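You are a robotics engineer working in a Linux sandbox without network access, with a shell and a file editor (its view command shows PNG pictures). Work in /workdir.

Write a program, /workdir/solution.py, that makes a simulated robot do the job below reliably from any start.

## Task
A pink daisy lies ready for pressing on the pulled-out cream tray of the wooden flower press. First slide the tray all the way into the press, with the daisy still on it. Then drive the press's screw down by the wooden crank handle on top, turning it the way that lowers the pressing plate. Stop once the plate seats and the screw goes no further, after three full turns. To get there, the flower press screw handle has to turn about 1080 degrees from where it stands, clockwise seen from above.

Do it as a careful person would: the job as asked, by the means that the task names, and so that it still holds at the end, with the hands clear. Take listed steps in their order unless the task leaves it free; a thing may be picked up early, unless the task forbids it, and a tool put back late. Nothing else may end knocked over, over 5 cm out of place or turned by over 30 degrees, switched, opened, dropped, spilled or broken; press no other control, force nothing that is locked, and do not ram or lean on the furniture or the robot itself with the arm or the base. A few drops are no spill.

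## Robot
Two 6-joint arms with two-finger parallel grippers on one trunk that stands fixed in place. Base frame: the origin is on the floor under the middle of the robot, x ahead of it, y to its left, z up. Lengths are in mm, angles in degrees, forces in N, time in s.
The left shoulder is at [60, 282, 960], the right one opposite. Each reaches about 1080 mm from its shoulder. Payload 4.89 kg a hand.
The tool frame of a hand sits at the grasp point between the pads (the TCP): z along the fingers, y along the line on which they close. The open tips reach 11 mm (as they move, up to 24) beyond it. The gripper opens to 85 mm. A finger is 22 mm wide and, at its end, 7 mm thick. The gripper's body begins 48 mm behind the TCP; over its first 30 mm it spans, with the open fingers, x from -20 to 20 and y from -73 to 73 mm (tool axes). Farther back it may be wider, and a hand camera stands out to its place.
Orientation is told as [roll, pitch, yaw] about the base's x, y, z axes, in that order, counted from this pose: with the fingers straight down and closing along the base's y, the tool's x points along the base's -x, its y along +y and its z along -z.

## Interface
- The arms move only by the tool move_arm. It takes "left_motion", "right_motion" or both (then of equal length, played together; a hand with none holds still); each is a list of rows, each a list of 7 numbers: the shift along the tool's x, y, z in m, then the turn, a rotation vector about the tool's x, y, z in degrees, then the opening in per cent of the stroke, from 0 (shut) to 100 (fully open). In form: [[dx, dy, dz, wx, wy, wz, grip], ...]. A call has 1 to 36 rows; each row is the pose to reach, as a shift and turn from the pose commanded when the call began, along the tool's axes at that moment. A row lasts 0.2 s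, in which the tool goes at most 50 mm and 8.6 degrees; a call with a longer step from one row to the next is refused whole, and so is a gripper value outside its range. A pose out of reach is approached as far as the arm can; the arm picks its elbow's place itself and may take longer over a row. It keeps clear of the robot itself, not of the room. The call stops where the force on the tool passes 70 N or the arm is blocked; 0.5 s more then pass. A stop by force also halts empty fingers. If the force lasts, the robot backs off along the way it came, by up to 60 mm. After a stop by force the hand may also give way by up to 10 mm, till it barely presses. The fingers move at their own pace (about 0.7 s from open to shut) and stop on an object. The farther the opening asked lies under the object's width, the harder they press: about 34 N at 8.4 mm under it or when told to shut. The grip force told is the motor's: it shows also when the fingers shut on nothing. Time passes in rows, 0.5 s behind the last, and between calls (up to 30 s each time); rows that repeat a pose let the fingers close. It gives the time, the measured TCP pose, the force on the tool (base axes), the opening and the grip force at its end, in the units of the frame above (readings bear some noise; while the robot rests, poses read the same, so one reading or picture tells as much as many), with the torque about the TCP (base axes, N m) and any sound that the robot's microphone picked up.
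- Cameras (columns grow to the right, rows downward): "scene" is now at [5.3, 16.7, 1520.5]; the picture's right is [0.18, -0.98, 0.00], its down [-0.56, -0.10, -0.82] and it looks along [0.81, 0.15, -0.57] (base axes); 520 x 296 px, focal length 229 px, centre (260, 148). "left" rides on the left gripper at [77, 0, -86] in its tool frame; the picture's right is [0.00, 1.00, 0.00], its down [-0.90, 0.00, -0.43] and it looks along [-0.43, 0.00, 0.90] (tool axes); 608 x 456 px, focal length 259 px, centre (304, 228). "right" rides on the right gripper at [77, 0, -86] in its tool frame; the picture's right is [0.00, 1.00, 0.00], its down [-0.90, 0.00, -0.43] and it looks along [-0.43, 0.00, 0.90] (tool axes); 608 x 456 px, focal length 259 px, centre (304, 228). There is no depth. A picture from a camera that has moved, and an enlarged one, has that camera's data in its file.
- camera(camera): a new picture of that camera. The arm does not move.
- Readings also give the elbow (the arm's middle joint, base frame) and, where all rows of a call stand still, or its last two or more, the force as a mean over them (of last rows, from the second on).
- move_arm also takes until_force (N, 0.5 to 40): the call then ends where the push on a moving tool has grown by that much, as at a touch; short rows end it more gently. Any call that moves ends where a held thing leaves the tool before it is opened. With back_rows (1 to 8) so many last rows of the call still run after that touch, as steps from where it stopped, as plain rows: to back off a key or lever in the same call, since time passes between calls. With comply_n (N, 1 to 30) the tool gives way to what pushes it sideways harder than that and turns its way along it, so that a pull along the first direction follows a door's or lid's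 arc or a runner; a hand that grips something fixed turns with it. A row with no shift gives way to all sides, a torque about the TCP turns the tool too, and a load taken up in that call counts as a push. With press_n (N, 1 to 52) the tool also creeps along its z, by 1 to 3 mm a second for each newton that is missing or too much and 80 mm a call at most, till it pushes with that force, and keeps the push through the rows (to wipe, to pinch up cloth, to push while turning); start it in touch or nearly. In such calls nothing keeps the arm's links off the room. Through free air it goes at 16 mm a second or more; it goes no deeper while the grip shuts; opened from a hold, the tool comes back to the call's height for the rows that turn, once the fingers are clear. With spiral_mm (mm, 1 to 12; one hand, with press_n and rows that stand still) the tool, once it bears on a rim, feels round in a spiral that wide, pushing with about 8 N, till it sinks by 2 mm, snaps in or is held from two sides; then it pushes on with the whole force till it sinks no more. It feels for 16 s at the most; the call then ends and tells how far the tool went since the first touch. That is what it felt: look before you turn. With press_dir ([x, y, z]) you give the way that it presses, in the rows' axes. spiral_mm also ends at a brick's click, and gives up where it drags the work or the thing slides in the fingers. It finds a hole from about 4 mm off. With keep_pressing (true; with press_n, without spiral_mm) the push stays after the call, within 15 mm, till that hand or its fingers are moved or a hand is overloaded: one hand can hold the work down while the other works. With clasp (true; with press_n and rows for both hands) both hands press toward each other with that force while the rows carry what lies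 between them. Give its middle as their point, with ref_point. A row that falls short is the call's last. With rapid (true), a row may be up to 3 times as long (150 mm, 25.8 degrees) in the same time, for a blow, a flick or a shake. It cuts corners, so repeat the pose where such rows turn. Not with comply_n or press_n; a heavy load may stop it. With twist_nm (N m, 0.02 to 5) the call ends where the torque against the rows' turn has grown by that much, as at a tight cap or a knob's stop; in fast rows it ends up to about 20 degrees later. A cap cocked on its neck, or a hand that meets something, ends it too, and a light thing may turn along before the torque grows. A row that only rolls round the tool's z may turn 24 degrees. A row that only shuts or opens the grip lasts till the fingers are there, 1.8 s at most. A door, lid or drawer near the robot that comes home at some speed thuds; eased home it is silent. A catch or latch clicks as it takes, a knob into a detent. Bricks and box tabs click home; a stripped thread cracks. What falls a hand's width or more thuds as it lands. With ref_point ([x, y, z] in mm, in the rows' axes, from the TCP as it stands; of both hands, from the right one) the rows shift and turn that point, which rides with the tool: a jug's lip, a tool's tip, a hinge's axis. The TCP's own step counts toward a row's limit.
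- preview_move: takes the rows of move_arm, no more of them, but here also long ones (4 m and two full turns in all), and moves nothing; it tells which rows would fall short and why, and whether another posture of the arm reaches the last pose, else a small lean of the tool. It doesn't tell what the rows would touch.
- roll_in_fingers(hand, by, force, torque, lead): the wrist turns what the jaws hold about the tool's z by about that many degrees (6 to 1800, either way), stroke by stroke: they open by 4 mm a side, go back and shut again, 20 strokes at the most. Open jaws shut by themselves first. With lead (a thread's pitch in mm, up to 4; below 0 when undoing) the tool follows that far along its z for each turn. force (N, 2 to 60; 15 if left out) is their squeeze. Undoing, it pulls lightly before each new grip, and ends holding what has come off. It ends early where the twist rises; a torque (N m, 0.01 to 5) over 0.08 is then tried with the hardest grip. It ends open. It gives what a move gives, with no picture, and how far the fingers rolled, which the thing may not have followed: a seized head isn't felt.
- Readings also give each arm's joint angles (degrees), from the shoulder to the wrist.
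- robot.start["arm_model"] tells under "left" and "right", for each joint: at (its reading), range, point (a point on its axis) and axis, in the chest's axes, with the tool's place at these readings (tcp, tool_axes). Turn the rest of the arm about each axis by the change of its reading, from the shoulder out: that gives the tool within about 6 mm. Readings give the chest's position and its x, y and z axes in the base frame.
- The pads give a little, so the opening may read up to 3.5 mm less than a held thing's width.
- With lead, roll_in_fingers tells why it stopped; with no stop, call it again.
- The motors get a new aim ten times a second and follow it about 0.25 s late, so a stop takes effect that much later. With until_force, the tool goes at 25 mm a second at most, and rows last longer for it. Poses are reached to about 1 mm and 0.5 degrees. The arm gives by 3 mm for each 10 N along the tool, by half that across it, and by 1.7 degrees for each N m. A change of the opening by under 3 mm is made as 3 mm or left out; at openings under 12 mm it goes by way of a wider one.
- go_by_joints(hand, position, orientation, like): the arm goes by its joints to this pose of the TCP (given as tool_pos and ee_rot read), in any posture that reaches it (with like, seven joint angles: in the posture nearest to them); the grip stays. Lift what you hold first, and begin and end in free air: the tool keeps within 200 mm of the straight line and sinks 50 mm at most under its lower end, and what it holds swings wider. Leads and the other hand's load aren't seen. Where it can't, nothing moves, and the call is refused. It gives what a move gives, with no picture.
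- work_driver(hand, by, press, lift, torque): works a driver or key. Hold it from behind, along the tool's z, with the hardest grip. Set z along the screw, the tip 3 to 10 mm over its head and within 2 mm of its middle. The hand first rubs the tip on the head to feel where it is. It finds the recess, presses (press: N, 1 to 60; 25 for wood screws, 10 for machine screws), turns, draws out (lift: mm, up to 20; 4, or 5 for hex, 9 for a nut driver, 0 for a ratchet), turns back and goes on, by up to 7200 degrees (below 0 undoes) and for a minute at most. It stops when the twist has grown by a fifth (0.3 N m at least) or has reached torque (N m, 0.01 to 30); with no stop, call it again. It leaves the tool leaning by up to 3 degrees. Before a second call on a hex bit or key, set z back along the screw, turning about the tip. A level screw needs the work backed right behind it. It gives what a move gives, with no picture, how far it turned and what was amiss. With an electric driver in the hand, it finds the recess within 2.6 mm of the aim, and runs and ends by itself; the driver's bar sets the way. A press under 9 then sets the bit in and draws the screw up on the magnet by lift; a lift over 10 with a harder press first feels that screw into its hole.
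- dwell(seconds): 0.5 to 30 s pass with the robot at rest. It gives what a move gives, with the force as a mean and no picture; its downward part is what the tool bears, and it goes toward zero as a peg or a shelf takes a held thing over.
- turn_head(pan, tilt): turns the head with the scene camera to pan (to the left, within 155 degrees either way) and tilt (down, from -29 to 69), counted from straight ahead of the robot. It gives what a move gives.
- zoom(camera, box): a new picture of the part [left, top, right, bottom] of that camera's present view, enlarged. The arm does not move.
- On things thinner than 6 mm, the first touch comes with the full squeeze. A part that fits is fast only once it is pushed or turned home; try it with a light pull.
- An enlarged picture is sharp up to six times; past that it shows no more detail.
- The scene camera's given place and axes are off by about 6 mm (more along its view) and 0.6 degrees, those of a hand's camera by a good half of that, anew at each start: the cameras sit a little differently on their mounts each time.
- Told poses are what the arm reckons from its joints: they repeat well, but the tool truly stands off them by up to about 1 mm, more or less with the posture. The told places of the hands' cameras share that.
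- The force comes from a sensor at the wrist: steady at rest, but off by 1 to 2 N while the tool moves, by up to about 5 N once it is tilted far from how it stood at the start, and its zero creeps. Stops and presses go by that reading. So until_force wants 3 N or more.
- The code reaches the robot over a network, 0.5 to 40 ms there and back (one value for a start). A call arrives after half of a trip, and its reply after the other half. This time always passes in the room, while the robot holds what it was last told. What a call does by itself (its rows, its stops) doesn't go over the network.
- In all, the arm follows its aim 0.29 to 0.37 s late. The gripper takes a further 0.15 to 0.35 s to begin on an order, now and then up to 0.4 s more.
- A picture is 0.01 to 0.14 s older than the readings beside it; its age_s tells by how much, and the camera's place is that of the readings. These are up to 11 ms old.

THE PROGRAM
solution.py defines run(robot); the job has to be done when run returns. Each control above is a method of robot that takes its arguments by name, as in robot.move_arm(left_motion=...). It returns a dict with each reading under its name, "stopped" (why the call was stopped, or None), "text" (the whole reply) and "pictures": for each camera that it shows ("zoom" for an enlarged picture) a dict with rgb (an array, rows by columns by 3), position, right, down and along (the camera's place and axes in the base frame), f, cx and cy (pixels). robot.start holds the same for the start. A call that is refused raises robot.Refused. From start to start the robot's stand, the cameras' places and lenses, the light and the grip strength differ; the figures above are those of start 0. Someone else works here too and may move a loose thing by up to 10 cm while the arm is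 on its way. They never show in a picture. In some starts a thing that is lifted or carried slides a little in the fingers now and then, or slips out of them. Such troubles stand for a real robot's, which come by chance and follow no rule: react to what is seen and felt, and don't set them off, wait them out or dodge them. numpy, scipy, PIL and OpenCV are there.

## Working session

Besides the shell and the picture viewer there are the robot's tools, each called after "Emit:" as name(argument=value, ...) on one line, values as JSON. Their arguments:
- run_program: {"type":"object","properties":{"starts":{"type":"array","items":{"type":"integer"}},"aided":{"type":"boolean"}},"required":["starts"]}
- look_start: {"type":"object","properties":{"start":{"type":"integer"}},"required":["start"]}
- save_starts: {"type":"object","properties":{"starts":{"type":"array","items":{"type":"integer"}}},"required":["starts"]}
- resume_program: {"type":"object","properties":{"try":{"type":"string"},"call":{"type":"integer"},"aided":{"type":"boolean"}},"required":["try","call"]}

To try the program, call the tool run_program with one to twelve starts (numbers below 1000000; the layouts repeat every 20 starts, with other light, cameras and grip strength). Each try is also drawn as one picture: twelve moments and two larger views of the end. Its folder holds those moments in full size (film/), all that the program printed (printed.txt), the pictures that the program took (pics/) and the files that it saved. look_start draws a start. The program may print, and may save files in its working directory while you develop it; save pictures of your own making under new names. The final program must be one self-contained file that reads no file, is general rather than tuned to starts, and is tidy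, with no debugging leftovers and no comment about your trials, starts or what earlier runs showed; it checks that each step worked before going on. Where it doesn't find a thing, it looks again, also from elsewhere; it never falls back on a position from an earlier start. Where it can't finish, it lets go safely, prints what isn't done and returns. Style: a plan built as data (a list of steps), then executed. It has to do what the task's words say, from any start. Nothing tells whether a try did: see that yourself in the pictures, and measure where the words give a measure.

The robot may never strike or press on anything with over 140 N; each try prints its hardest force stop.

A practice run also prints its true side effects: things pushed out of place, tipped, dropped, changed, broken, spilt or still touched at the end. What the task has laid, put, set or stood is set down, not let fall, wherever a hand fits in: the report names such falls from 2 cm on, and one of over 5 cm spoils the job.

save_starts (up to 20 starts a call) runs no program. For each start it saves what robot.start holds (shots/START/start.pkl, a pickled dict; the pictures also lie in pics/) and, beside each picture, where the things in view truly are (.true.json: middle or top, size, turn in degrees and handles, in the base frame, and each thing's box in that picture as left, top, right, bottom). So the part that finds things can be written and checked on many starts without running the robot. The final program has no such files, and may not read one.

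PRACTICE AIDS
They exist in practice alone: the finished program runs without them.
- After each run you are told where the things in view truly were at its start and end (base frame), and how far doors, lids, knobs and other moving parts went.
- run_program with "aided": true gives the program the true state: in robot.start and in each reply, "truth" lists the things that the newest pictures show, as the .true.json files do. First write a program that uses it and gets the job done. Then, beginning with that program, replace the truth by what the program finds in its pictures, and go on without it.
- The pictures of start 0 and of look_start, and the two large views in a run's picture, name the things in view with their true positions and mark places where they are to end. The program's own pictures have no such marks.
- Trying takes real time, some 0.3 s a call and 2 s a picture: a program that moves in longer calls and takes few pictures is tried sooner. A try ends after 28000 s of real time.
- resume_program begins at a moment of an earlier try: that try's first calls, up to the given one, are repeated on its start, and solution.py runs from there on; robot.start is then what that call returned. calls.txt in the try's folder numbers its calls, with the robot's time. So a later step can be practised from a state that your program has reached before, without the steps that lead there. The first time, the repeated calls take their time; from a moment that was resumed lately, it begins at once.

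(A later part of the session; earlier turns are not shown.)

View /workdir/runs/011_start3/film.png

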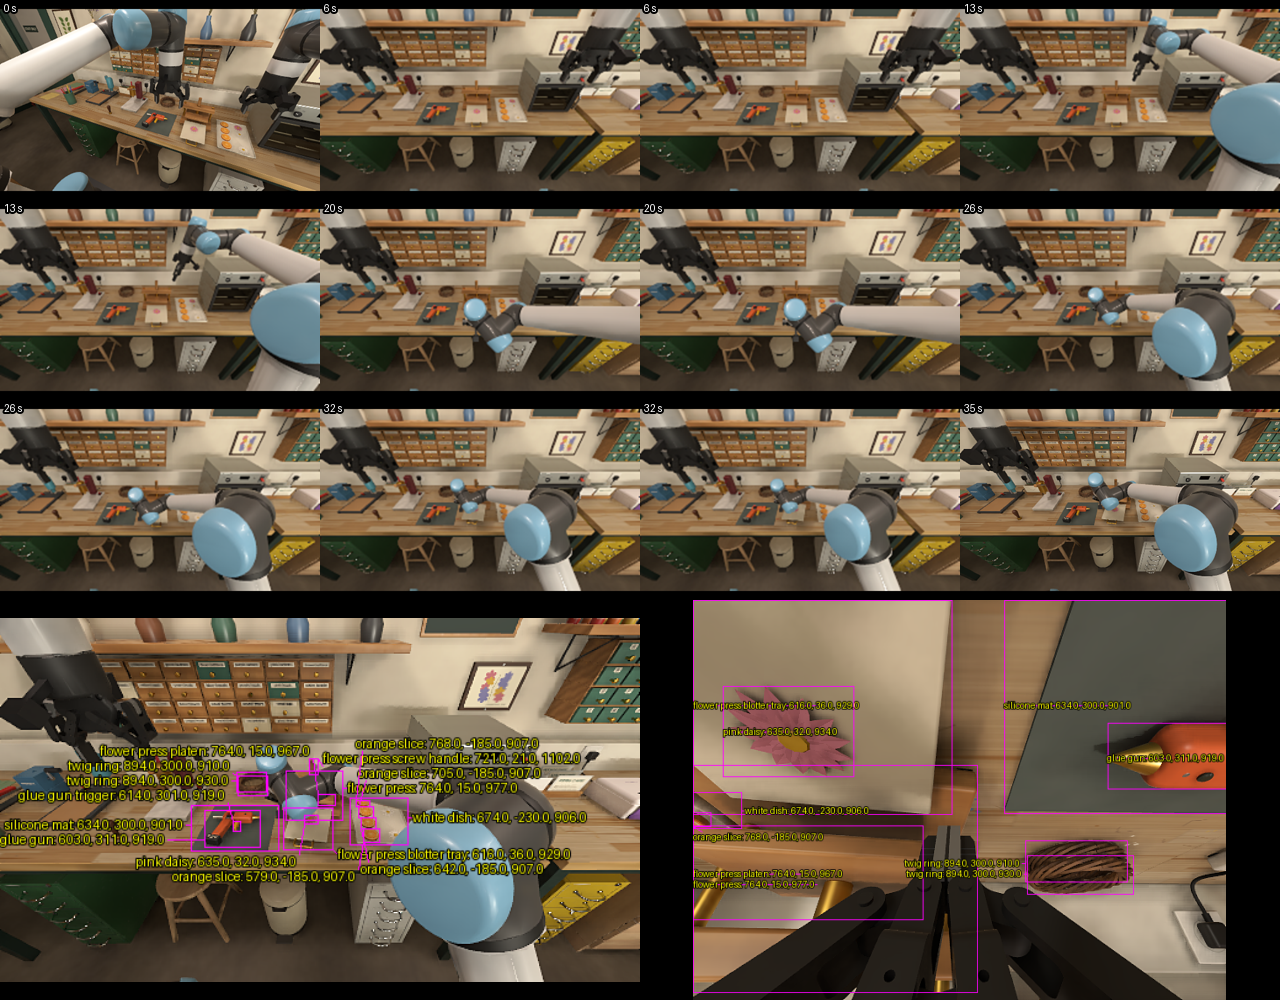

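```bash
cd /workdir && cp work/sol.py solution.py && cat -n work/sol.py | sed -n 1,400p
```

```text
     1	"""Slide the flower press's tray home, then crank the screw down until the plate seats.
     2	
     3	The press is found by fitting a model of its edges to the pictures. It stands loose on the
     4	bench and is light, so every contact is made slowly and ends at a few newtons. The crank's
     5	wooden grip does not spin: the jaws hold it loosely and follow it round in half turns.
     6	Lengths are in mm, angles in degrees, forces in N.
     7	"""
     8	from itertools import product
     9	from typing import Callable, NamedTuple
    10	
    11	import cv2
    12	import numpy as np
    13	from scipy.optimize import least_squares
    14	from scipy.spatial.transform import Rotation
    15	
    16	# The press in its own frame: origin on the bench under the screw, z up, tray out along -x.
    17	BODY, TRAY, PLATE, CRANK = range(4)
    18	TRAY_TRAVEL, PLATE_TRAVEL, SCREW_TRAVEL = 130.0, 24.0, 1080.0
    19	TRAY_LOW, TRAY_HIGH = (-100, -75, 26), (70, 75, 32)
    20	BAR_X, BAR_Z = -130.0, 29.0
    21	CRANK_RADIUS, GRIP_RADIUS = 60.0, 10.0
    22	DAISY_WIDTH = 52.0
    23	BLOCKS = [  # part, low corner, high corner, rounding of the edges
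    24	    (BODY, (-90, -110, 4), (90, 110, 24), 2.5),
    25	    (BODY, (-25, -110, 114), (25, 110, 142), 2.5),
    26	    (TRAY, TRAY_LOW, TRAY_HIGH, 1.5),
    27	    (PLATE, (-70, -80, 58), (70, 80, 74), 2.5),
    28	]
    29	RODS = [  # part, one end, other end, radius
    30	    (BODY, (0, -95, 24), (0, -95, 114), 6),
    31	    (BODY, (0, 95, 24), (0, 95, 114), 6),
    32	    (TRAY, (BAR_X, -30, BAR_Z), (BAR_X, 30, BAR_Z), 4),
    33	    (TRAY, (BAR_X, -30, BAR_Z), (-100, -30, BAR_Z), 4),
    34	    (TRAY, (BAR_X, 30, BAR_Z), (-100, 30, BAR_Z), 4),
    35	    (PLATE, (0, 0, 74), (0, 0, 103), 11),
    36	    (CRANK, (-CRANK_RADIUS, 0, 184), (-8, 0, 184), 4),
    37	    (CRANK, (-CRANK_RADIUS, 0, 186), (-CRANK_RADIUS, 0, 236), GRIP_RADIUS),
    38	]
    39	
    40	# The robot.
    41	STROKE, MOST_ROWS = 85.0, 36
    42	SHUT, LOOSE, OPEN = 0.0, 33.0, STROKE
    43	FINGERS_DOWN = np.diag([-1.0, 1.0, -1.0])
    44	PARKING = (350.0, 330.0, 1330.0)
    45	LOOKOUT = (400.0, 100.0, 1330.0)
    46	HEAD_POSES = [(0, 38), (0, 52), (30, 40), (-30, 40), (0, 24), (55, 40), (-55, 40)]
    47	
    48	# The work, in the press's frame.
    49	PUSH_HEIGHT, PUSH_TILT, PUSH_LEAD = 37.0, 20.0, 18.5   # lead: from the TCP to the bar it touches
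    50	CRANK_HEIGHT, CRANK_TILTS = 219.0, (25.0, 35.0, 45.0)
    51	WRIST_SWING = 55.0
    52	CRANK_LAG = np.degrees((LOOSE / 2 - GRIP_RADIUS) / CRANK_RADIUS)
    53	CLEAR_HEIGHT = 300.0
    54	TOUCH, GUARD = 4.5, 6.0
    55	
    56	# Seeing.
    57	LEEWAY = dict(x=15, y=15, z=15, yaw=6, out=3, drop=1)
    58	MOUNT_LEEWAY = np.array([3.5, 3.5, 4.0, 0.2, 0.2, 0.2])
    59	TRAY_POSITIONS = np.arange(0, TRAY_TRAVEL + 1, 2)
    60	WELL_SEEN, PINK, DAISY_AREA = 0.75, 0.25, 400
    61	
    62	
    63	class Failed(Exception):
    64	    """A step did not do what it should."""
    65	
    66	
    67	class Press(NamedTuple):
    68	    """Where the press stands, and how its tray, plate and crank (clockwise) stand in it."""
    69	    x: float
    70	    y: float
    71	    z: float
    72	    yaw: float = 0.0
    73	    out: float = TRAY_TRAVEL
    74	    drop: float = 0.0
    75	    turn: float = 0.0
    76	
    77	    def frames(self):
    78	        """The axes and origins of the four parts in the base frame."""
    79	        axes, origin = about_z(self.yaw), np.array(self[:3])
    80	        return (np.array([axes, axes, axes, about_z(self.yaw - self.turn)]),
    81	                np.array([origin, origin - self.out * axes[:, 0], origin - [0, 0, self.drop], origin]))
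    82	
    83	    def place(self, point, part=BODY):
    84	        axes, origins = self.frames()
    85	        return np.asarray(point, float) @ axes[part].T + origins[part]
    86	
    87	    def varied(self, yaws, heights=(0,)):
    88	        """Copies of this pose, turned by each of the yaws and raised by each of the heights."""
    89	        return [self._replace(yaw=self.yaw + yaw, z=self.z + height)
    90	                for yaw, height in product(yaws, heights)]
    91	
    92	    def apart(self, other):
    93	        """About how far the body's corners lie from those of the other pose."""
    94	        shift = np.linalg.norm(np.subtract(self[:3], other[:3]))
    95	        return shift + 100 * np.radians(abs(wrap(self.yaw - other.yaw)))
    96	
    97	
    98	def about_z(angle):
    99	    c, s = np.cos(np.radians(angle)), np.sin(np.radians(angle))
   100	    return np.array([[c, -s, 0], [s, c, 0], [0, 0, 1]])
   101	
   102	
   103	def wrap(angle, period=360.0):
   104	    return (angle + period / 2) % period - period / 2
   105	
   106	
   107	def unit(vectors):
   108	    return vectors / np.maximum(np.linalg.norm(vectors, axis=-1, keepdims=True), 1e-9)
   109	
   110	
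   111	def tool_axes(tilt, yaw):
   112	    """Fingers leaning forward by tilt toward the direction yaw, closing level."""
   113	    return Rotation.from_euler("xyz", [0, -tilt, yaw], degrees=True).as_matrix() @ FINGERS_DOWN
   114	
   115	
   116	# ---------------------------------------------------------------------------- seeing
   117	
   118	def sample_edges(spacing=5.0):
   119	    """Points along the model's edges: part, core line, direction, radius, side, two faces."""
   120	    lines, eye, none = [], np.eye(3), np.zeros(3)
   121	    for part, low, high, radius in BLOCKS:
   122	        middle, half = np.add(low, high) / 2, np.subtract(high, low) / 2 - radius
   123	        for axis, first, second in product(range(3), (-1, 1), (-1, 1)):
   124	            faces = first * eye[axis - 1], second * eye[axis - 2]
   125	            centre, reach = middle + half * sum(faces), half * eye[axis]
   126	            lines.append((part, centre - reach, centre + reach, radius, 0, *faces))
   127	    for (part, start, end, radius), side in product(RODS, (-1, 1)):
   128	        lines.append((part, np.array(start, float), np.array(end, float), radius, side, none, none))
   129	    samples = []
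   130	    for part, start, end, *rest in lines:
   131	        length = np.linalg.norm(end - start)
   132	        for share in np.arange(4.0, length - 3.0, spacing / (2 if part == CRANK else 1)) / length:
   133	            samples.append((part, start + share * (end - start), (end - start) / length, *rest))
   134	    return [np.array(column) for column in zip(*samples)]
   135	
   136	
   137	EDGES = sample_edges()
   138	SOLIDS = ([(part, np.add(low, 0.7 * r), np.subtract(high, 0.7 * r)) for part, low, high, r in BLOCKS]
   139	          + [(part, np.minimum(a, b) - 0.65 * r, np.maximum(a, b) + 0.65 * r) for part, a, b, r in RODS])
   140	
   141	
   142	class Outline(NamedTuple):
   143	    """The edge points that a camera sees, each in its part's frame."""
   144	    parts: np.ndarray
   145	    points: np.ndarray
   146	    directions: np.ndarray
   147	    contour: np.ndarray
   148	
   149	    def only(self, chosen):
   150	        return Outline(*(column[chosen] for column in self))
   151	
   152	    def placed(self, press, along=0.0):
   153	        axes, origins = press.frames()
   154	        local = self.points + along * self.directions
   155	        return np.einsum("nij,nj->ni", axes[self.parts], local) + origins[self.parts]
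   156	
   157	
   158	class View:
   159	    """A picture, its camera (set right by the mount's error) and the fingers in its way."""
   160	
   161	    def __init__(self, picture, hand=None):
   162	        self.rgb = np.asarray(picture["rgb"], np.float32)
   163	        self.size = np.array(self.rgb.shape[1::-1])
   164	        self.told_eye = np.array(picture["position"], float)
   165	        self.told_axes = np.column_stack([picture[name] for name in ("right", "down", "along")])
   166	        self.focal, self.centre = picture["f"], np.array([picture["cx"], picture["cy"]])
   167	        self.fingers = hand.solids() if hand else []
   168	        self.set_mount(hand.mount if hand else np.zeros(6))
   169	        smooth = cv2.GaussianBlur(self.rgb, (0, 0), 0.8)
   170	        level = cv2.GaussianBlur(self.rgb, (0, 0), 4.0) + 15
   171	        contrasts = np.float32([[1 / 3, 1 / 3, 1 / 3], [2, 0, -2], [4, -4, 0]]).T
   172	        self.slopes = [cv2.Sobel(smooth, cv2.CV_32F, *order, scale=1 / 8) / level @ contrasts
   173	                       for order in ((1, 0), (0, 1))]
   174	
   175	    def set_mount(self, mount):
   176	        self.eye = self.told_eye + self.told_axes @ mount[:3]
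   177	        self.axes = self.told_axes @ Rotation.from_rotvec(mount[3:], degrees=True).as_matrix()
   178	
   179	    def project(self, points):
   180	        seen = (points - self.eye) @ self.axes
   181	        return self.centre + self.focal * seen[..., :2] / np.maximum(seen[..., 2:], 1.0)
   182	
   183	    def rays(self, pixels):
   184	        flat = (pixels - self.centre) / self.focal
   185	        return np.column_stack([flat, np.ones(len(flat))]) @ self.axes.T
   186	
   187	    def shows(self, points, press):
   188	        """Which points lie in the picture, hidden neither by the press nor by the fingers."""
   189	        pixels = self.project(points)
   190	        shown = np.all((pixels > 6) & (pixels < self.size - 6), axis=1)
   191	        frames = list(zip(*press.frames()))
   192	        for axes, origin, low, high in [(*frames[p], a, b) for p, a, b in SOLIDS] + self.fingers:
   193	            start, way = (points - origin) @ axes, (self.eye - points) @ axes + 1e-9
   194	            one, other = (low - start) / way, (high - start) / way
   195	            enters, leaves = np.minimum(one, other).max(1), np.maximum(one, other).min(1)
   196	            shown &= np.maximum(enters, 0) >= np.minimum(leaves, 1)
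   197	        return shown
   198	
   199	    def outline(self, press):
   200	        parts, core, directions, radius, side, face1, face2 = EDGES
   201	        axes, origins = press.frames()
   202	        sight = np.einsum("pi,pij->pj", self.eye - origins, axes)[parts] - core
   203	        across = unit(np.cross(directions, sight))
   204	        facing1, facing2 = np.sum(sight * face1, 1) > 0, np.sum(sight * face2, 1) > 0
   205	        crease, corner = facing1 & facing2, unit(face1 + face2)
   206	        outward = across * (side + np.sign(np.sum(across * corner, 1)))[:, None]
   207	        points = core + radius[:, None] * np.where(crease[:, None], corner, outward)
   208	        edges = Outline(parts, points, directions, ~crease).only(facing1 | facing2 | (side != 0))
   209	        return edges.only(self.shows(edges.placed(press), press))
   210	
   211	    def trace(self, edges, press):
   212	        """The pixels of edge points, and the directions along and across the edges there."""
   213	        pixels = self.project(edges.placed(press))
   214	        along = unit(self.project(edges.placed(press, 1.0)) - pixels)
   215	        return pixels, along, along[:, ::-1] * [-1, 1]
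   216	
   217	    def match(self, edges, press, reach):
   218	        """For each edge point: how far off the picture's own edge lies, and how clear it is."""
   219	        pixels, along, across = self.trace(edges, press)
   220	        if not len(pixels):
   221	            return pixels, across, np.zeros(0), np.zeros(0)
   222	        steps = np.arange(-reach - 0.5, reach + 0.6, 0.5)
   223	        slope = 0
   224	        for shift in (-1.5, 0.0, 1.5):
   225	            spots = (pixels + shift * along)[:, None] + steps[:, None] * across[:, None]
   226	            for image, share in zip(self.slopes, across.T):
   227	                slope = slope + read(image, spots) * share[:, None, None] / 3
   228	        profile = np.linalg.norm(slope, axis=2)
   229	        before, here, after = profile[:, :-2], profile[:, 1:-1], profile[:, 2:]
   230	        clarity = (here >= before) * (here >= after) * np.clip((here - 0.02) / 0.06, 0, 1)
   231	        best = np.arange(len(here)), np.argmax(clarity * np.exp(-1.4 * (steps[1:-1] / reach) ** 2), 1)
   232	        bend = np.minimum(before - 2 * here + after, -1e-6)[best]
   233	        offsets = steps[1:-1][best[1]] + np.clip(0.25 * (before - after)[best] / bend, -0.25, 0.25)
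   234	        return pixels, across, offsets, clarity[best]
   235	
   236	    def support(self, press, part=None):
   237	        """The share of one part's contour, or of all but the crank's, that the picture bears out."""
   238	        edges = self.outline(press)
   239	        wanted = edges.parts != CRANK if part is None else edges.parts == part
   240	        edges = edges.only(edges.contour & wanted)
   241	        offsets, clarity = self.match(edges, press, 3.0)[2:]
   242	        needed = 120 if part is None else 15
   243	        return np.sum(clarity * np.exp(-(offsets / 2.0) ** 4)) / max(len(clarity), needed)
   244	
   245	
   246	def read(image, pixels):
   247	    return cv2.remap(image, np.float32(pixels - 0.5), None, cv2.INTER_LINEAR,
   248	                     borderMode=cv2.BORDER_REPLICATE)
   249	
   250	
   251	def refine(view, press, leeway, reaches=(8, 5, 3, 2)):
   252	    """Pull the model onto the picture's edges.
   253	
   254	    leeway gives the likely error of each of the press's numbers that may change.
   255	    """
   256	    prior = np.array([leeway.get(name, 1e-3) for name in Press._fields]) ** -2.0
   257	    start = np.array(press, float)
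   258	    for reach in reaches:
   259	        edges, values = view.outline(press), np.array(press, float)
   260	        pixels, across, offsets, clarity = view.match(edges, press, reach)
   261	        slopes = np.column_stack([
   262	            np.sum((view.project(edges.placed(Press(*values + nudge / 100))) - pixels) * across, 1) * 100
   263	            for nudge in np.eye(len(values))])
   264	        weights = 0.1 * clarity * np.where(edges.contour, 1.0, 0.3)
   265	        step = np.zeros(len(values))
   266	        for _ in range(8):
   267	            misses = (slopes @ step - offsets) / max(0.8, reach / 3)
   268	            weighted = slopes.T * (weights / (1 + misses ** 2))
   269	            step = np.linalg.solve(weighted @ slopes + np.diag(prior),
   270	                                   weighted @ offsets + prior * (start - values))
   271	        press = Press(*values + step)
   272	    return press
   273	
   274	
   275	def calibrate(views, poses):
   276	    """One pose of the press and the error of the camera's mount, from each view's own pose."""
   277	    matches = []
   278	    for view, pose in zip(views, poses):
   279	        edges = view.outline(pose)
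   280	        edges = edges.only(edges.contour & (edges.parts != CRANK))
   281	        pixels, across, offsets, clarity = view.match(edges, pose, 3.0)
   282	        matches.append((view, edges, pixels + offsets[:, None] * across, across * clarity[:, None]))
   283	
   284	    def pose_of(numbers):
   285	        return Press(*numbers[6:])
   286	
   287	    def misses(numbers):
   288	        found = [3 * numbers[:6] / MOUNT_LEEWAY]
   289	        for view, edges, pixels, across in matches:
   290	            view.set_mount(numbers[:6])
   291	            found.append(np.sum((view.project(edges.placed(pose_of(numbers))) - pixels) * across, 1))
   292	        return np.concatenate(found)
   293	
   294	    numbers = least_squares(misses, np.append(np.zeros(6), poses[-1][:6])).x
   295	    for view in views:
   296	        view.set_mount(numbers[:6])
   297	    return pose_of(numbers), numbers[:6]
   298	
   299	
   300	def search(view, guesses, radius, keep=5):
   301	    """The poses, within the radius of a guess, whose contours lie best on edges that run alike."""
   302	    maps = []
   303	    for angle in np.radians(np.arange(0, 180, 15)):
   304	        c, s = np.cos(angle), np.sin(angle)
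   305	        across = np.linalg.norm(c * view.slopes[0] + s * view.slopes[1], axis=2)
   306	        along = np.linalg.norm(s * view.slopes[0] - c * view.slopes[1], axis=2)
   307	        strength = np.float32(np.clip((across - 2 * along) / 0.1, 0, 1))
   308	        near = cv2.GaussianBlur(cv2.dilate(strength, np.ones((3, 3))), (0, 0), 1.5)
   309	        maps.append(np.pad(near - cv2.blur(near, (31, 31)), 1))
   310	    maps = np.array(maps)
   311	    line = np.arange(-radius, radius + 1.0, 5.0)
   312	    shifts = np.array([(x, y, 0) for x in line for y in line if np.hypot(x, y) <= radius])
   313	    scored = []
   314	    for press in guesses:
   315	        edges = view.outline(press)
   316	        edges = edges.only(np.flatnonzero(edges.contour & (edges.parts != CRANK))[::2])
   317	        across = view.trace(edges, press)[2]
   318	        turned = np.round(np.degrees(np.arctan2(across[:, 1], across[:, 0])) / 15).astype(int) % 12
   319	        pixels = view.project(edges.placed(press) + shifts[:, None])
   320	        pixels = np.clip(pixels + 1, 0, view.size + 1).astype(int)
   321	        scores = maps[turned, pixels[..., 1], pixels[..., 0]].sum(1) / max(len(turned), 60)
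   322	        scored += [(scores[i], press._replace(x=press.x + shifts[i, 0], y=press.y + shifts[i, 1]))
   323	                   for i in np.argsort(-scores)[:5]]
   324	    poses = []
   325	    for _, press in sorted(scored, reverse=True):
   326	        if len(poses) < keep and all(press.apart(other) > 12 for other in poses):
   327	            poses.append(press)
   328	    return poses
   329	
   330	
   331	def scan(view, press, name, part, values):
   332	    """Try one moving part in all its positions and keep the one that the picture bears out."""
   333	    press = max((press._replace(**{name: value}) for value in values),
   334	                key=lambda trial: view.support(trial, part))
   335	    return refine(view, press, {name: 3.0}, reaches=(3, 2))
   336	
   337	
   338	def best_fit(view, guesses):
   339	    """The pose that the picture bears out best, or None if it bears out none of the guesses."""
   340	    fits = []
   341	    for guess in guesses:
   342	        press = refine(view, guess, LEEWAY)
   343	        if view.support(press, BODY) > 0.55 and view.support(press, TRAY) < WELL_SEEN:
   344	            press = refine(view, scan(view, press, "out", TRAY, TRAY_POSITIONS), LEEWAY)
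   345	        fits.append((view.support(press), press))
   346	    support, press = max(fits, default=(0.0, None))
   347	    return press if support > WELL_SEEN else None
   348	
   349	
   350	def pinkness(rgb):
   351	    """How far red and blue outweigh green; warm or cool light hardly changes that."""
   352	    return np.log(cv2.GaussianBlur(rgb, (0, 0), 1.0) + 5) @ np.float32([1, -2, 1])
   353	
   354	
   355	def pink_flowers(view):
   356	    """The places of round pink things that lie flat; a daisy's width gives their distance."""
   357	    pink = pinkness(view.rgb)
   358	    mask = np.uint8(pink > np.median(pink) + PINK)
   359	    places = []
   360	    for contour in cv2.findContours(mask, cv2.RETR_EXTERNAL, cv2.CHAIN_APPROX_NONE)[0]:
   361	        rays = view.rays(cv2.convexHull(contour)[:, 0] + 0.5)
   362	        if cv2.contourArea(contour) < 40 or rays[:, 2].max() > -0.2:
   363	            continue
   364	        flat = np.float32(1000 * rays[:, :2] / -rays[:, 2:])
   365	        middle, radius = cv2.minEnclosingCircle(flat)
   366	        depth = 1000 * DAISY_WIDTH / (2 * radius)
   367	        if cv2.contourArea(flat) > 0.72 * np.pi * radius ** 2 and 150 < depth < 1000:
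   368	            places.append(view.eye + depth * np.append(np.divide(middle, 1000), -1))
   369	    return places
   370	
   371	
   372	def presses_under(view, daisy):
   373	    """Poses of a press that would bear this daisy on its tray, a little nearer or farther too."""
   374	    return [Press(*view.eye + scale * (daisy - view.eye)
   375	                  + about_z(yaw) @ (TRAY_TRAVEL, 0, -TRAY_HIGH[2]), yaw)
   376	            for scale in np.arange(0.88, 1.13, 0.04) for yaw in range(-42, 43, 6)]
   377	
   378	
   379	def pink_on_tray(view, press):
   380	    """The area, in square mm, that shows pink on the tray's top."""
   381	    x, y = (np.arange(low + 4.0, high - 4.0) for low, high in zip(TRAY_LOW[:2], TRAY_HIGH[:2]))
   382	    grid = np.stack(np.meshgrid(x, y, TRAY_HIGH[2] + 1.0), -1)[:, :, 0]
   383	    points = press.place(grid, TRAY)
   384	    shown = view.shows(points.reshape(-1, 3), press).reshape(grid.shape[:2])
   385	    pink = read(pinkness(view.rgb), view.project(points))[shown]
   386	    return int(np.sum(pink > np.median(pink) + PINK)) if len(pink) else 0
   387	
   388	
   389	# ---------------------------------------------------------------------------- moving
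   390	
   391	class Hand:
   392	    """One arm, moved to poses given in the base frame."""
   393	
   394	    def __init__(self, robot, side, reading):
   395	        self.robot, self.side = robot, side
   396	        self.outward = 1.0 if side == "left" else -1.0
   397	        self.shoulder = np.array(robot.start["arm_model"][side]["point"][0])
   398	        self.mount = np.zeros(6)
   399	        self.opening = OPEN
   400	        self.take(reading)
```

```bash
cd /workdir && cat -n work/sol.py | sed -n 400,800p; ls runs | tail -20; cat work/shove_tail.py; cat work/fault_tail.py
```

```text
   400	        self.take(reading)
   401	
   402	    def take(self, reading):
   403	        self.position = np.array(reading[self.side + "_tool_pos"], float)
   404	        turn = Rotation.from_euler("xyz", reading[self.side + "_ee_rot"], degrees=True)
   405	        self.axes = turn.as_matrix() @ FINGERS_DOWN
   406	
   407	    def solids(self):
   408	        """Boxes that enclose the palm, the pads and their links."""
   409	        gap = self.opening / 2
   410	        tip = 24 - 13 * (self.opening / STROKE) ** 2
   411	        boxes = [((-13, gap - 2, tip - 42), (13, gap + 10, tip + 2)),
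   412	                 ((-19, gap - 4, -80), (19, 75, tip - 38)), ((-23, 0, -80), (23, 75, -46))]
   413	        corners = [np.multiply(box, (1, side, 1)) for box in boxes for side in (-1, 1)]
   414	        return [(self.axes, self.position, pair.min(0), pair.max(0)) for pair in corners]
   415	
   416	    def motion(self, poses):
   417	        rows = [[*self.axes.T @ (position - self.position) / 1000,
   418	                 *Rotation.from_matrix(self.axes.T @ axes).as_rotvec(degrees=True),
   419	                 100 * self.opening / STROKE] for position, axes in poses]
   420	        return {self.side + "_motion": np.array(rows).tolist()}
   421	
   422	    def reaches(self, poses):
   423	        return "fall short" not in self.robot.preview_move(**self.motion(poses))["text"]
   424	
   425	    def follow(self, poses, **options):
   426	        """Go through the poses. Tells whether something stopped the hand."""
   427	        for first in range(0, len(poses), MOST_ROWS):
   428	            reply = self.robot.move_arm(**self.motion(poses[first:first + MOST_ROWS]), **options)
   429	            self.take(reply)
   430	            if reply["stopped"]:
   431	                return True
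   432	        return False
   433	
   434	    def line(self, position, axes, pace):
   435	        turn = Rotation.from_matrix(self.axes.T @ axes).as_rotvec()
   436	        way = position - self.position
   437	        count = int(max(np.linalg.norm(way) / pace, np.degrees(np.linalg.norm(turn)) / 7)) + 1
   438	        return [(self.position + share * way, self.axes @ Rotation.from_rotvec(share * turn).as_matrix())
   439	                for share in np.linspace(0, 1, count + 1)[1:]]
   440	
   441	    def feel(self, position, pace, force):
   442	        """Go straight toward the position. Tells whether the hand met that force on the way."""
   443	        return self.follow(self.line(position, self.axes, pace), until_force=force)
   444	
   445	    def go(self, position, axes=None, opening=None, pace=30.0, **options):
   446	        """Go straight through free air and come to rest."""
   447	        self.opening = self.opening if opening is None else opening
   448	        poses = self.line(np.asarray(position, float), self.axes if axes is None else axes, pace)
   449	        if self.follow(poses + poses[-1:], **options):
   450	            raise Failed("the hand met something on its way")
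   451	        if np.linalg.norm(self.position - position) > 8:
   452	            raise Failed("the hand cannot reach its place")
   453	
   454	    def go_over(self, position, axes, height):
   455	        """Go with open jaws, keeping to that height at least between rising and sinking."""
   456	        for corner, turn in ((self.position, self.axes), (position, axes)):
   457	            if corner[2] < height - 20:
   458	                self.go([*corner[:2], height], turn, OPEN)
   459	        self.go(position, axes, OPEN)
   460	
   461	    def park(self):
   462	        self.go(np.multiply(PARKING, (1, self.outward, 1)), FINGERS_DOWN, OPEN)
   463	
   464	    def look(self):
   465	        reply = self.robot.camera(camera=self.side)
   466	        return View(reply["pictures"][self.side], self)
   467	
   468	
   469	class Crank:
   470	    """The hand's way round the screw, with the pads across the grip's path.
   471	
   472	    Angles count clockwise like the press's turn. The wrist follows through half a turn and
   473	    then swings back about the grip, so that the other pad pushes for the next half.
   474	    """
   475	
   476	    def __init__(self, hand, press):
   477	        self.hand, self.press = hand, press
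   478	        ahead = np.array(press[:2]) - hand.shoulder[:2]
   479	        self.heading = np.degrees(np.arctan2(ahead[1], ahead[0]))
   480	        self.angle = press.turn
   481	        self.stroke_end = self.angle + (press.yaw - self.angle - self.heading + 90) % 180
   482	        for self.tilt in CRANK_TILTS:
   483	            ends = (self.stroke_end, self.stroke_end + 180)
   484	            if all(hand.reaches([self.pose(end - back, end) for back in range(180, -1, -15)])
   485	                   for end in ends):
   486	                return
   487	        raise Failed("the crank's circle is out of reach")
   488	
   489	    def pose(self, angle, stroke_end=None):
   490	        to_go = (self.stroke_end if stroke_end is None else stroke_end) - angle
   491	        yaw = self.heading + np.clip(to_go - 90, -WRIST_SWING, WRIST_SWING)
   492	        grip = self.press._replace(turn=angle).place((-CRANK_RADIUS, 0, CRANK_HEIGHT), CRANK)
   493	        return grip, tool_axes(self.tilt, yaw)
   494	
   495	    def advance(self, goal, pace, force):
   496	        """Turn toward the goal, to the stroke's end at most. Tells whether the force ended it."""
   497	        if self.stroke_end - self.angle < 3:
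   498	            self.stroke_end += 180
   499	            self.hand.go(*self.pose(self.angle))
   500	        goal = min(goal, self.stroke_end)
   501	        angles = [self.angle]
   502	        while angles[-1] < goal:
   503	            gently = np.clip((angles[-1] - self.angle) / 5, min(2.0, pace), pace)
   504	            angles.append(min(angles[-1] + gently, goal))
   505	        met = self.hand.follow([self.pose(angle) for angle in angles[1:]], until_force=force)
   506	        x, y, _ = about_z(-self.press.yaw) @ (self.hand.position - self.press[:3])
   507	        self.angle = goal + wrap(np.degrees(np.arctan2(y, -x)) - goal + 90) - 90
   508	        return met
   509	
   510	
   511	# ---------------------------------------------------------------------------- the job
   512	
   513	class Job:
   514	    """The steps of the job, and what they have found out so far."""
   515	
   516	    def __init__(self, robot):
   517	        self.robot = robot
   518	        self.hands = {side: Hand(robot, side, robot.start) for side in ("left", "right")}
   519	        self.hand = self.press = self.crank = self.first_turn = None
   520	
   521	    def park_hands(self):
   522	        """Take both hands out of the head's view of the bench."""
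   523	        for hand in self.hands.values():
   524	            hand.park()
   525	
   526	    def views_of_bench(self):
   527	        """One picture after another: from the head as it turns, then from each hand."""
   528	        height, width = self.robot.start["pictures"]["scene"]["rgb"].shape[:2]
   529	        box = [width // 4, height // 4, 3 * width // 4, 3 * height // 4]
   530	        for pan, tilt in HEAD_POSES:
   531	            self.robot.turn_head(pan=pan, tilt=tilt)
   532	            yield View(self.robot.zoom(camera="scene", box=box)["pictures"]["zoom"])
   533	        for hand, tilt in product(self.hands.values(), (0, 15)):
   534	            hand.go(np.multiply(LOOKOUT, (1, hand.outward, 1)), tool_axes(tilt, 0))
   535	            view = hand.look()
   536	            hand.park()
   537	            yield view
   538	
   539	    def find_press(self):
   540	        """Look round for the press: near where it was just seen, or under a pink daisy."""
   541	        for view in self.views_of_bench():
   542	            guesses = search(view, self.press.varied(range(-42, 43, 6)), 160) if self.press else []
   543	            for daisy in pink_flowers(view):
   544	                guesses += search(view, presses_under(view, daisy), 70)
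   545	            press = best_fit(view, guesses)
   546	            if press:
   547	                self.press = press
   548	                self.hand = self.hand or self.hands["left" if press.y > -40 else "right"]
   549	                return
   550	        raise Failed("the flower press is nowhere to be seen")
   551	
   552	    def stance(self, x, y, z, tilt, yaw=0.0):
   553	        """A pose of the hand, given in the press's frame for the left one."""
   554	        side = self.hand.outward
   555	        return self.press.place((x, side * y, z)), tool_axes(tilt, self.press.yaw + side * yaw)
   556	
   557	    def sight_press(self):
   558	        """Find the press anew in the hand's picture. Gives the view and how far off it was."""
   559	        view, before = self.hand.look(), self.press
   560	        near, far = before.varied((-4, 0, 4), range(-40, 41, 10)), before.varied(range(-36, 37, 4))
   561	        for guesses, radius in ((near, 40), (far, 130)):
   562	            press = best_fit(view, [before] + search(view, guesses, radius))
   563	            if press:
   564	                self.press = press
   565	                return view, press.apart(before)
   566	        raise Failed("the hand's camera does not show the press")
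   567	
   568	    def measure_press(self):
   569	        """Fit the press and the camera's mount to views from the side, from above and from low."""
   570	        views, poses = [], []
   571	        for stance in ((-110, 130, CLEAR_HEIGHT, 15, -65), (-200, 0, CLEAR_HEIGHT, 15)):
   572	            self.hand.go_over(*self.stance(*stance), self.press.z + CLEAR_HEIGHT)
   573	            views.append(self.sight_press()[0])
   574	            self.press = scan(views[-1], self.press, "out", TRAY, TRAY_POSITIONS)
   575	            poses.append(self.press)
   576	        self.hand.go(*self.stance(BAR_X - self.press.out - 45, 0, 100, 30))
   577	        views.append(self.sight_press()[0])
   578	        press, mount = calibrate(views, poses + [self.press])
   579	        if np.any(abs(mount) > 4 * MOUNT_LEEWAY) or min(v.support(press) for v in views) < WELL_SEEN:
   580	            raise Failed("the views of the press do not agree")
   581	        self.press, self.hand.mount = press._replace(turn=self.press.turn), mount
   582	        if press.out > 60 and max(pink_on_tray(view, press) for view in views) < DAISY_AREA:
   583	            raise Failed("the daisy is not on the tray")
   584	
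   585	    def push_tray(self):
   586	        """Push the tray's bar with the shut fingertips until the tray meets its stop."""
   587	        def behind_bar(out):
   588	            return self.stance(BAR_X - PUSH_LEAD - out, 0, PUSH_HEIGHT, PUSH_TILT)
   589	
   590	        start, axes = behind_bar(self.press.out + 22)
   591	        self.hand.go(start + [0, 0, 35], axes, SHUT, pace=8)
   592	        self.hand.go(start, pace=5, until_force=GUARD)
   593	        if self.press.out > 12:
   594	            self.hand.feel(behind_bar(self.press.out - 4)[0], 2.5, GUARD)
   595	            self.hand.feel(behind_bar(8)[0], 5.0, GUARD)
   596	        met = self.hand.feel(behind_bar(-8)[0], 1.0, TOUCH)
   597	        short = (behind_bar(0)[0] - self.hand.position) @ about_z(self.press.yaw)[:, 0]
   598	        self.hand.go(behind_bar(short + 30)[0], pace=8)
   599	        if not met or abs(short) > 6:
   600	            raise Failed("the tray's stop was not felt where it should be")
   601	        self.press = self.press._replace(out=0.0)
   602	
   603	    def check_daisy(self):
   604	        """Look in under the plate while it is up: the daisy has to have gone in on the tray."""
   605	        if self.crank:
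   606	            return
   607	        for stance in ((-190, 0, 90, 45), (-175, 0, 75, 50), (-190, 25, 100, 45, -8)):
   608	            self.hand.go(*self.stance(*stance), OPEN, pace=12)
   609	            view = self.sight_press()[0]
   610	            if pink_on_tray(view, self.press) > DAISY_AREA:
   611	                return
   612	        raise Failed("the daisy does not show under the plate")
   613	
   614	    def sight_crank(self):
   615	        """Look down on the press until the crank shows. Gives the view and the press as seen."""
   616	        for y, yaw in ((0, 0), (70, -30), (-70, 30)):
   617	            self.hand.go_over(*self.stance(-140, y, CLEAR_HEIGHT, 20, yaw), self.press.z + CLEAR_HEIGHT)
   618	            view = self.sight_press()[0]
   619	            seen = scan(view, self.press, "turn", CRANK, np.arange(-180, 180, 1.5))
   620	            if view.support(seen, CRANK) > 0.6:
   621	                return view, seen
   622	        raise Failed("the crank does not show")
   623	
   624	    def survey(self):
   625	        """See that the tray is home, and how far the screw has been turned.
   626	
   627	        The crank gives the angle, and the plate's height gives the number of whole turns.
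   628	        """
   629	        view, seen = self.sight_crank()
   630	        seen = scan(view, seen, "out", TRAY, TRAY_POSITIONS)
   631	        if seen.out > 2.5:
   632	            raise Failed("the tray is not all the way in")
   633	        if self.first_turn is None:
   634	            self.first_turn = seen.turn
   635	        else:
   636	            seen = scan(view, seen, "drop", PLATE, np.arange(0, PLATE_TRAVEL + 1))
   637	        about = self.first_turn + SCREW_TRAVEL * seen.drop / PLATE_TRAVEL
   638	        self.press = seen._replace(turn=about + wrap(seen.turn - about))
   639	
   640	    def take_crank(self):
   641	        """Lower the jaws round the wooden grip and close them until they hold it loosely."""
   642	        self.crank = Crank(self.hand, self.press)
   643	        grip, axes = self.crank.pose(self.press.turn)
   644	        self.hand.go_over(grip - 70 * axes[:, 2], axes, self.press.z + CLEAR_HEIGHT - 20)
   645	        if self.sight_press()[1] > 6:
   646	            raise Failed("the press has moved under the hand")
   647	        self.hand.go(grip, axes, pace=5, until_force=GUARD)
   648	        self.hand.go(grip, axes, LOOSE)
   649	        self.check_grip(self.crank.angle)
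   650	
   651	    def check_grip(self, turn):
   652	        """See that the press stands where it stood and that the grip is between the pads."""
   653	        drop = PLATE_TRAVEL * (turn - self.first_turn) / SCREW_TRAVEL
   654	        view = self.hand.look()
   655	        seen = refine(view, self.press._replace(turn=turn, drop=drop), dict(x=3, y=3, z=2, yaw=2))
   656	        if view.support(seen) < 0.6 or seen.apart(self.crank.press) > 8:
   657	            raise Failed("the press does not stand where it stood")
   658	        seen = scan(view, seen, "turn", CRANK, turn + np.arange(-8, 8.1, 0.5))
   659	        if view.support(seen, CRANK) < 0.45:
   660	            raise Failed("the grip is not between the pads")
   661	        self.press = self.press._replace(turn=seen.turn, drop=drop)
   662	
   663	    def turn_crank(self):
   664	        """Crank in half turns until the plate is close to its seat."""
   665	        goal, stalls = self.first_turn + SCREW_TRAVEL - 20, 0
   666	        while self.crank.angle < goal - 3:
   667	            before = self.crank.angle
   668	            self.crank.advance(goal, 6.5, GUARD)
   669	            self.check_grip(self.crank.angle - CRANK_LAG)
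   670	            stalls = stalls + 1 if self.crank.angle - before < 2 else 0
   671	            if stalls == 3:
   672	                raise Failed("the screw is stuck before its third turn is done")
   673	
   674	    def seat_plate(self):
   675	        """Creep on until the screw stops, and stops again at the same place."""
   676	        limit, stop = self.first_turn + SCREW_TRAVEL + 60, -np.inf
   677	        for _ in range(12):
   678	            if self.crank.angle > limit - 3:
   679	                break
   680	            if self.crank.advance(limit, 1.2, GUARD):
   681	                if self.crank.angle - stop < 1.5:
   682	                    turn = self.crank.angle - CRANK_LAG
   683	                    self.press = self.press._replace(turn=turn, drop=PLATE_TRAVEL)
   684	                    self.hand.go(*self.crank.pose(turn), pace=2)
   685	                    return
   686	                stop = self.crank.angle
   687	        raise Failed("the screw's stop was not felt")
   688	
   689	    def let_go(self):
   690	        """Open the jaws and draw the hand back until it is clear above the press."""
   691	        hand = self.hand
   692	        if hand and hand.position[2] < self.press.z + CLEAR_HEIGHT - 20:
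   693	            hand.go(hand.position, opening=OPEN if hand.opening else SHUT)
   694	            hand.go(hand.position - 70 * hand.axes[:, 2], pace=12)
   695	            hand.go([*hand.position[:2], self.press.z + CLEAR_HEIGHT], opening=OPEN)
   696	
   697	    def check_plate(self):
   698	        """See that the crank has made its three turns, the plate is down and the tray is in."""
   699	        self.survey()
   700	        if self.press.turn - self.first_turn < SCREW_TRAVEL - 8:
   701	            raise Failed("the screw has not made its three turns")
   702	
   703	    def withdraw(self):
   704	        """Let go of the press and park the working hand."""
   705	        self.let_go()
   706	        if self.hand:
   707	            self.hand.park()
   708	
   709	
   710	class Step(NamedTuple):
   711	    name: str
   712	    action: Callable
   713	    again_from: Callable = None   # where the plan is taken up again if this step fails
   714	
   715	
   716	PLAN = [
   717	    Step("clear the view", Job.park_hands),
   718	    Step("find the press", Job.find_press),
   719	    Step("measure the press and see the daisy", Job.measure_press, Job.find_press),
   720	    Step("slide the tray in", Job.push_tray, Job.find_press),
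   721	    Step("see the daisy in the press", Job.check_daisy, Job.find_press),
   722	    Step("see the tray home and find the crank", Job.survey, Job.find_press),
   723	    Step("take the crank's grip", Job.take_crank, Job.survey),
   724	    Step("turn the crank", Job.turn_crank, Job.survey),
   725	    Step("seat the plate", Job.seat_plate, Job.survey),
   726	    Step("let go of the crank", Job.let_go),
   727	    Step("see the plate down", Job.check_plate, Job.survey),
   728	    Step("take the hand away", Job.withdraw),
   729	]
   730	RETRIES = 8
   731	
   732	
   733	def run(robot):
   734	    job, index, retries = Job(robot), 0, RETRIES
   735	    while index < len(PLAN):
   736	        step = PLAN[index]
   737	        try:
   738	            step.action(job)
   739	            index += 1
   740	        except (Failed, robot.Refused) as trouble:
   741	            print(f"could not {step.name}: {trouble}")
   742	            try:
   743	                job.withdraw()
   744	            except (Failed, robot.Refused) as hindrance:
   745	                print(f"could not take the hand away: {hindrance}")
   746	                retries = 0
   747	            if not (retries and step.again_from):
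   748	                print("not done:", "; ".join(rest.name for rest in PLAN[index:]))
   749	                return
   750	            retries -= 1
   751	            index = [other.action for other in PLAN].index(step.again_from)
   752	    print(f"The tray is in and the plate is seated; the crank turned "
   753	          f"{job.press.turn - job.first_turn:.0f} degrees.")
009_start0
009_start1
009_start2
009_start3
010_start213
010_start214
010_start215
010_start216
010_start217
010_start218
010_start219
010_start220
010_start321
010_start322
010_start323
010_start324
011_start3
011_start4
011_start5
012_start3


# ---- practice only: really shove the press after it has been measured
_plain_run = run
def run(robot):
    h = [t for t in robot.start['truth'] if t['name'] == 'flower press screw handle'][0]
    key = (round(h['pivot'][0]), round(h['pivot'][1]))
    fired = []
    def push(job):
        if not fired:
            fired.append(1); hand = job.hand; y = 97 if key[1] == 20 else -97
            back = hand.position.copy(), hand.axes.copy()
            P = lambda x, z: job.press.place((x, y, z))
            hand.go(P(-150, 110), tool_axes(30, 0), SHUT); hand.go(P(-130, 33), pace=8)
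            hand.go(P(-55, 33), pace=3); hand.go(P(-110, 45), pace=8); hand.go(P(-150, 130), pace=10)
            hand.go(*back, OPEN)
        Job.push_tray(job)
        print('pushed', np.round(job.press, 1).tolist())
    PLAN[3] = PLAN[3]._replace(action=push)
    if key == (744, 20):
        def right(job):
            job.hand = job.hands['right']; job.park_hands()
        PLAN[0] = PLAN[0]._replace(action=right)
    _plain_run(robot)


# ---- fault injection (practice only)
_plain_run = run
def run(robot):
    h = [t for t in robot.start['truth'] if t['name'] == 'flower press screw handle'][0]
    key = (round(h['pivot'][0]), round(h['pivot'][1]))
    fired = set()
    def once(n):
        if n in fired: return False
        fired.add(n); print('INJECT', n); return True
    def wrap_step(action, before):
        for i, st in enumerate(PLAN):
            if st.action is action:
                def act(job, action=action):
                    before(job); action(job)
                for k, o in enumerate(PLAN):
                    PLAN[k] = o._replace(action=act if o.action is action else o.action,
                                         again_from=act if o.again_from is action else o.again_from)
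                return
    def shift(n, dx, dy, yaw=0):
        def f(job):
            if once(n): job.press = job.press._replace(x=job.press.x+dx, y=job.press.y+dy, yaw=job.press.yaw+yaw)
        return f
    def break_at(angles):
        adv = Crank.advance
        def advance(self, goal, pace, force):
            for a in angles:
                if a not in fired and self.angle < a < min(goal, self.stroke_end if self.stroke_end-self.angle >= 3 else self.stroke_end+180):
                    adv(self, a, pace, force); once(a); raise Failed('injected')
            return adv(self, goal, pace, force)
        Crank.advance = advance
    if key == (694, 20):
        wrap_step(Job.push_tray, shift('near', 80, 20))
        wrap_step(Job.take_crank, shift('crank', 30, -60, 10))
        break_at([460])
    elif key == (744, 70):
        HEAD_POSES.clear()
        wrap_step(Job.push_tray, shift('side', -10, 90))
        break_at([270, 590])
    elif key == (794, 20):
        wrap_step(Job.push_tray, shift('far', -70, -30))
        break_at([185, 850])
    else:
        def right(job): job.hand = job.hands['right']
        wrap_step(Job.find_press, right)
        break_at([400])
    _plain_run(robot)
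```

```bash
cd /workdir && ls runs/011_start3 runs/012_start3; cat runs/011_start3/printed.txt; tail -12 runs/011_start3/calls.txt | cut -c1-600; echo; cat runs/012_start3/printed.txt | cut -c1-900
```

```text
runs/011_start3:
calls.txt
film
film.png
pics
printed.txt
solution.py

runs/012_start3:
calls.txt
film
film.png
pics
printed.txt
solution.py
could not slide the tray in: the hand cannot reach its place
could not take the hand away: the hand cannot reach its place
not done: slide the tray in; see the daisy in the press; see the tray home and find the crank; take the crank's grip; turn the crank; seat the plate; let go of the crank; see the plate down; take the hand away
4 5.9 s zoom
5 12.6 s move_arm
6 12.6 s camera
7 16.2 s move_arm
8 16.3 s camera
9 19.7 s move_arm
10 19.8 s camera
11 22.9 s move_arm
12 25.8 s move_arm
13 31.7 s move_arm
14 32.8 s move_arm
15 34.9 s move_arm

None [594.5, 116.9, 1011.3] [-0.3, -29.7, 0.4] [-1.7, -0.6, 0.1] [41.0, 29.6, 0.0, 82.4, 135.3, 109.0, 36.7] [214.0, -277.0, 1329.0] | t: 22.1 left_tool_pos: [349.7, 329.9, 1330.1] left_ee_rot: [0.0, 0.0, 0.0] left_force: [0.6, -0.3, -0.6] left_wrist_torque: [0.04, 0.06, 0.02] left_width: 85.2 left_grip_force: 0.1 left_joint angles: [-8.9, -21.3, 0.0, 77.8, 56.5, 90.0, -8.9] left_elbow: [-92.
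None [614.6, 115.9, 936.5] [-0.3, -29.7, 0.4] [-0.9, -0.3, 0.1] [39.8, 35.6, 0.0, 84.8, 144.1, 108.6, 35.5] [246.0, -255.9, 1305.1] | t: 25.0 left_tool_pos: [349.7, 329.8, 1330.1] left_ee_rot: [0.0, 0.0, 0.0] left_force: [0.4, -0.3, -0.6] left_wrist_torque: [0.03, 0.04, 0.02] left_width: 85.2 left_grip_force: 0.1 left_joint angles: [-8.9, -21.3, 0.0, 77.8, 56.5, 90.0, -8.9] left_elbow: [-92.
None [683.8, 119.7, 939.0] [-0.1, -29.4, 0.5] [-15.6, 3.7, 5.2] [36.4, 41.6, 0.0, 74.0, 140.1, 106.8, 32.2] [283.0, -247.0, 1278.0] | t: 30.9 left_tool_pos: [349.1, 330.1, 1330.5] left_ee_rot: [0.0, 0.0, 0.0] left_force: [0.4, -0.2, -0.5] left_wrist_torque: [0.03, 0.05, 0.0] left_width: 85.2 left_grip_force: 0.0 left_joint angles: [-8.9, -21.3, 0.0, 77.8, 56.5, 90.0, -8.9] left_elbow: [-92.0
None [641.3, 115.0, 943.8] [0.0, -29.9, 0.4] [3.9, 4.8, -0.7] [38.3, 37.1, 0.0, 81.4, 142.9, 107.8, 34.0] [257.0, -256.0, 1299.2] | t: 33.2 left_tool_pos: [350.0, 329.8, 1330.1] left_ee_rot: [0.0, 0.0, 0.0] left_force: [0.2, -0.4, -0.4] left_wrist_torque: [0.05, 0.01, -0.01] left_width: 85.2 left_grip_force: 0.0 left_joint angles: [-8.9, -21.3, 0.0, 77.8, 56.5, 90.0, -8.9] left_elbow: [-92
None [641.2, 115.0, 943.8] [0.0, -29.9, 0.4] [3.6, 4.6, -0.9] [38.3, 37.1, 0.0, 81.3, 142.8, 107.8, 34.0] [257.0, -256.0, 1299.2] | t: 34.3 left_tool_pos: [350.0, 329.8, 1330.1] left_ee_rot: [0.0, 0.0, 0.0] left_force: [0.1, -0.1, -0.4] left_mean force: [0.21, -0.24, -0.37] left_wrist_torque: [0.02, -0.01, 0.0] left_width: 85.2 left_grip_force: 0.0 left_joint angles: [-8.9, -21.3, 0.0, 77.
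```

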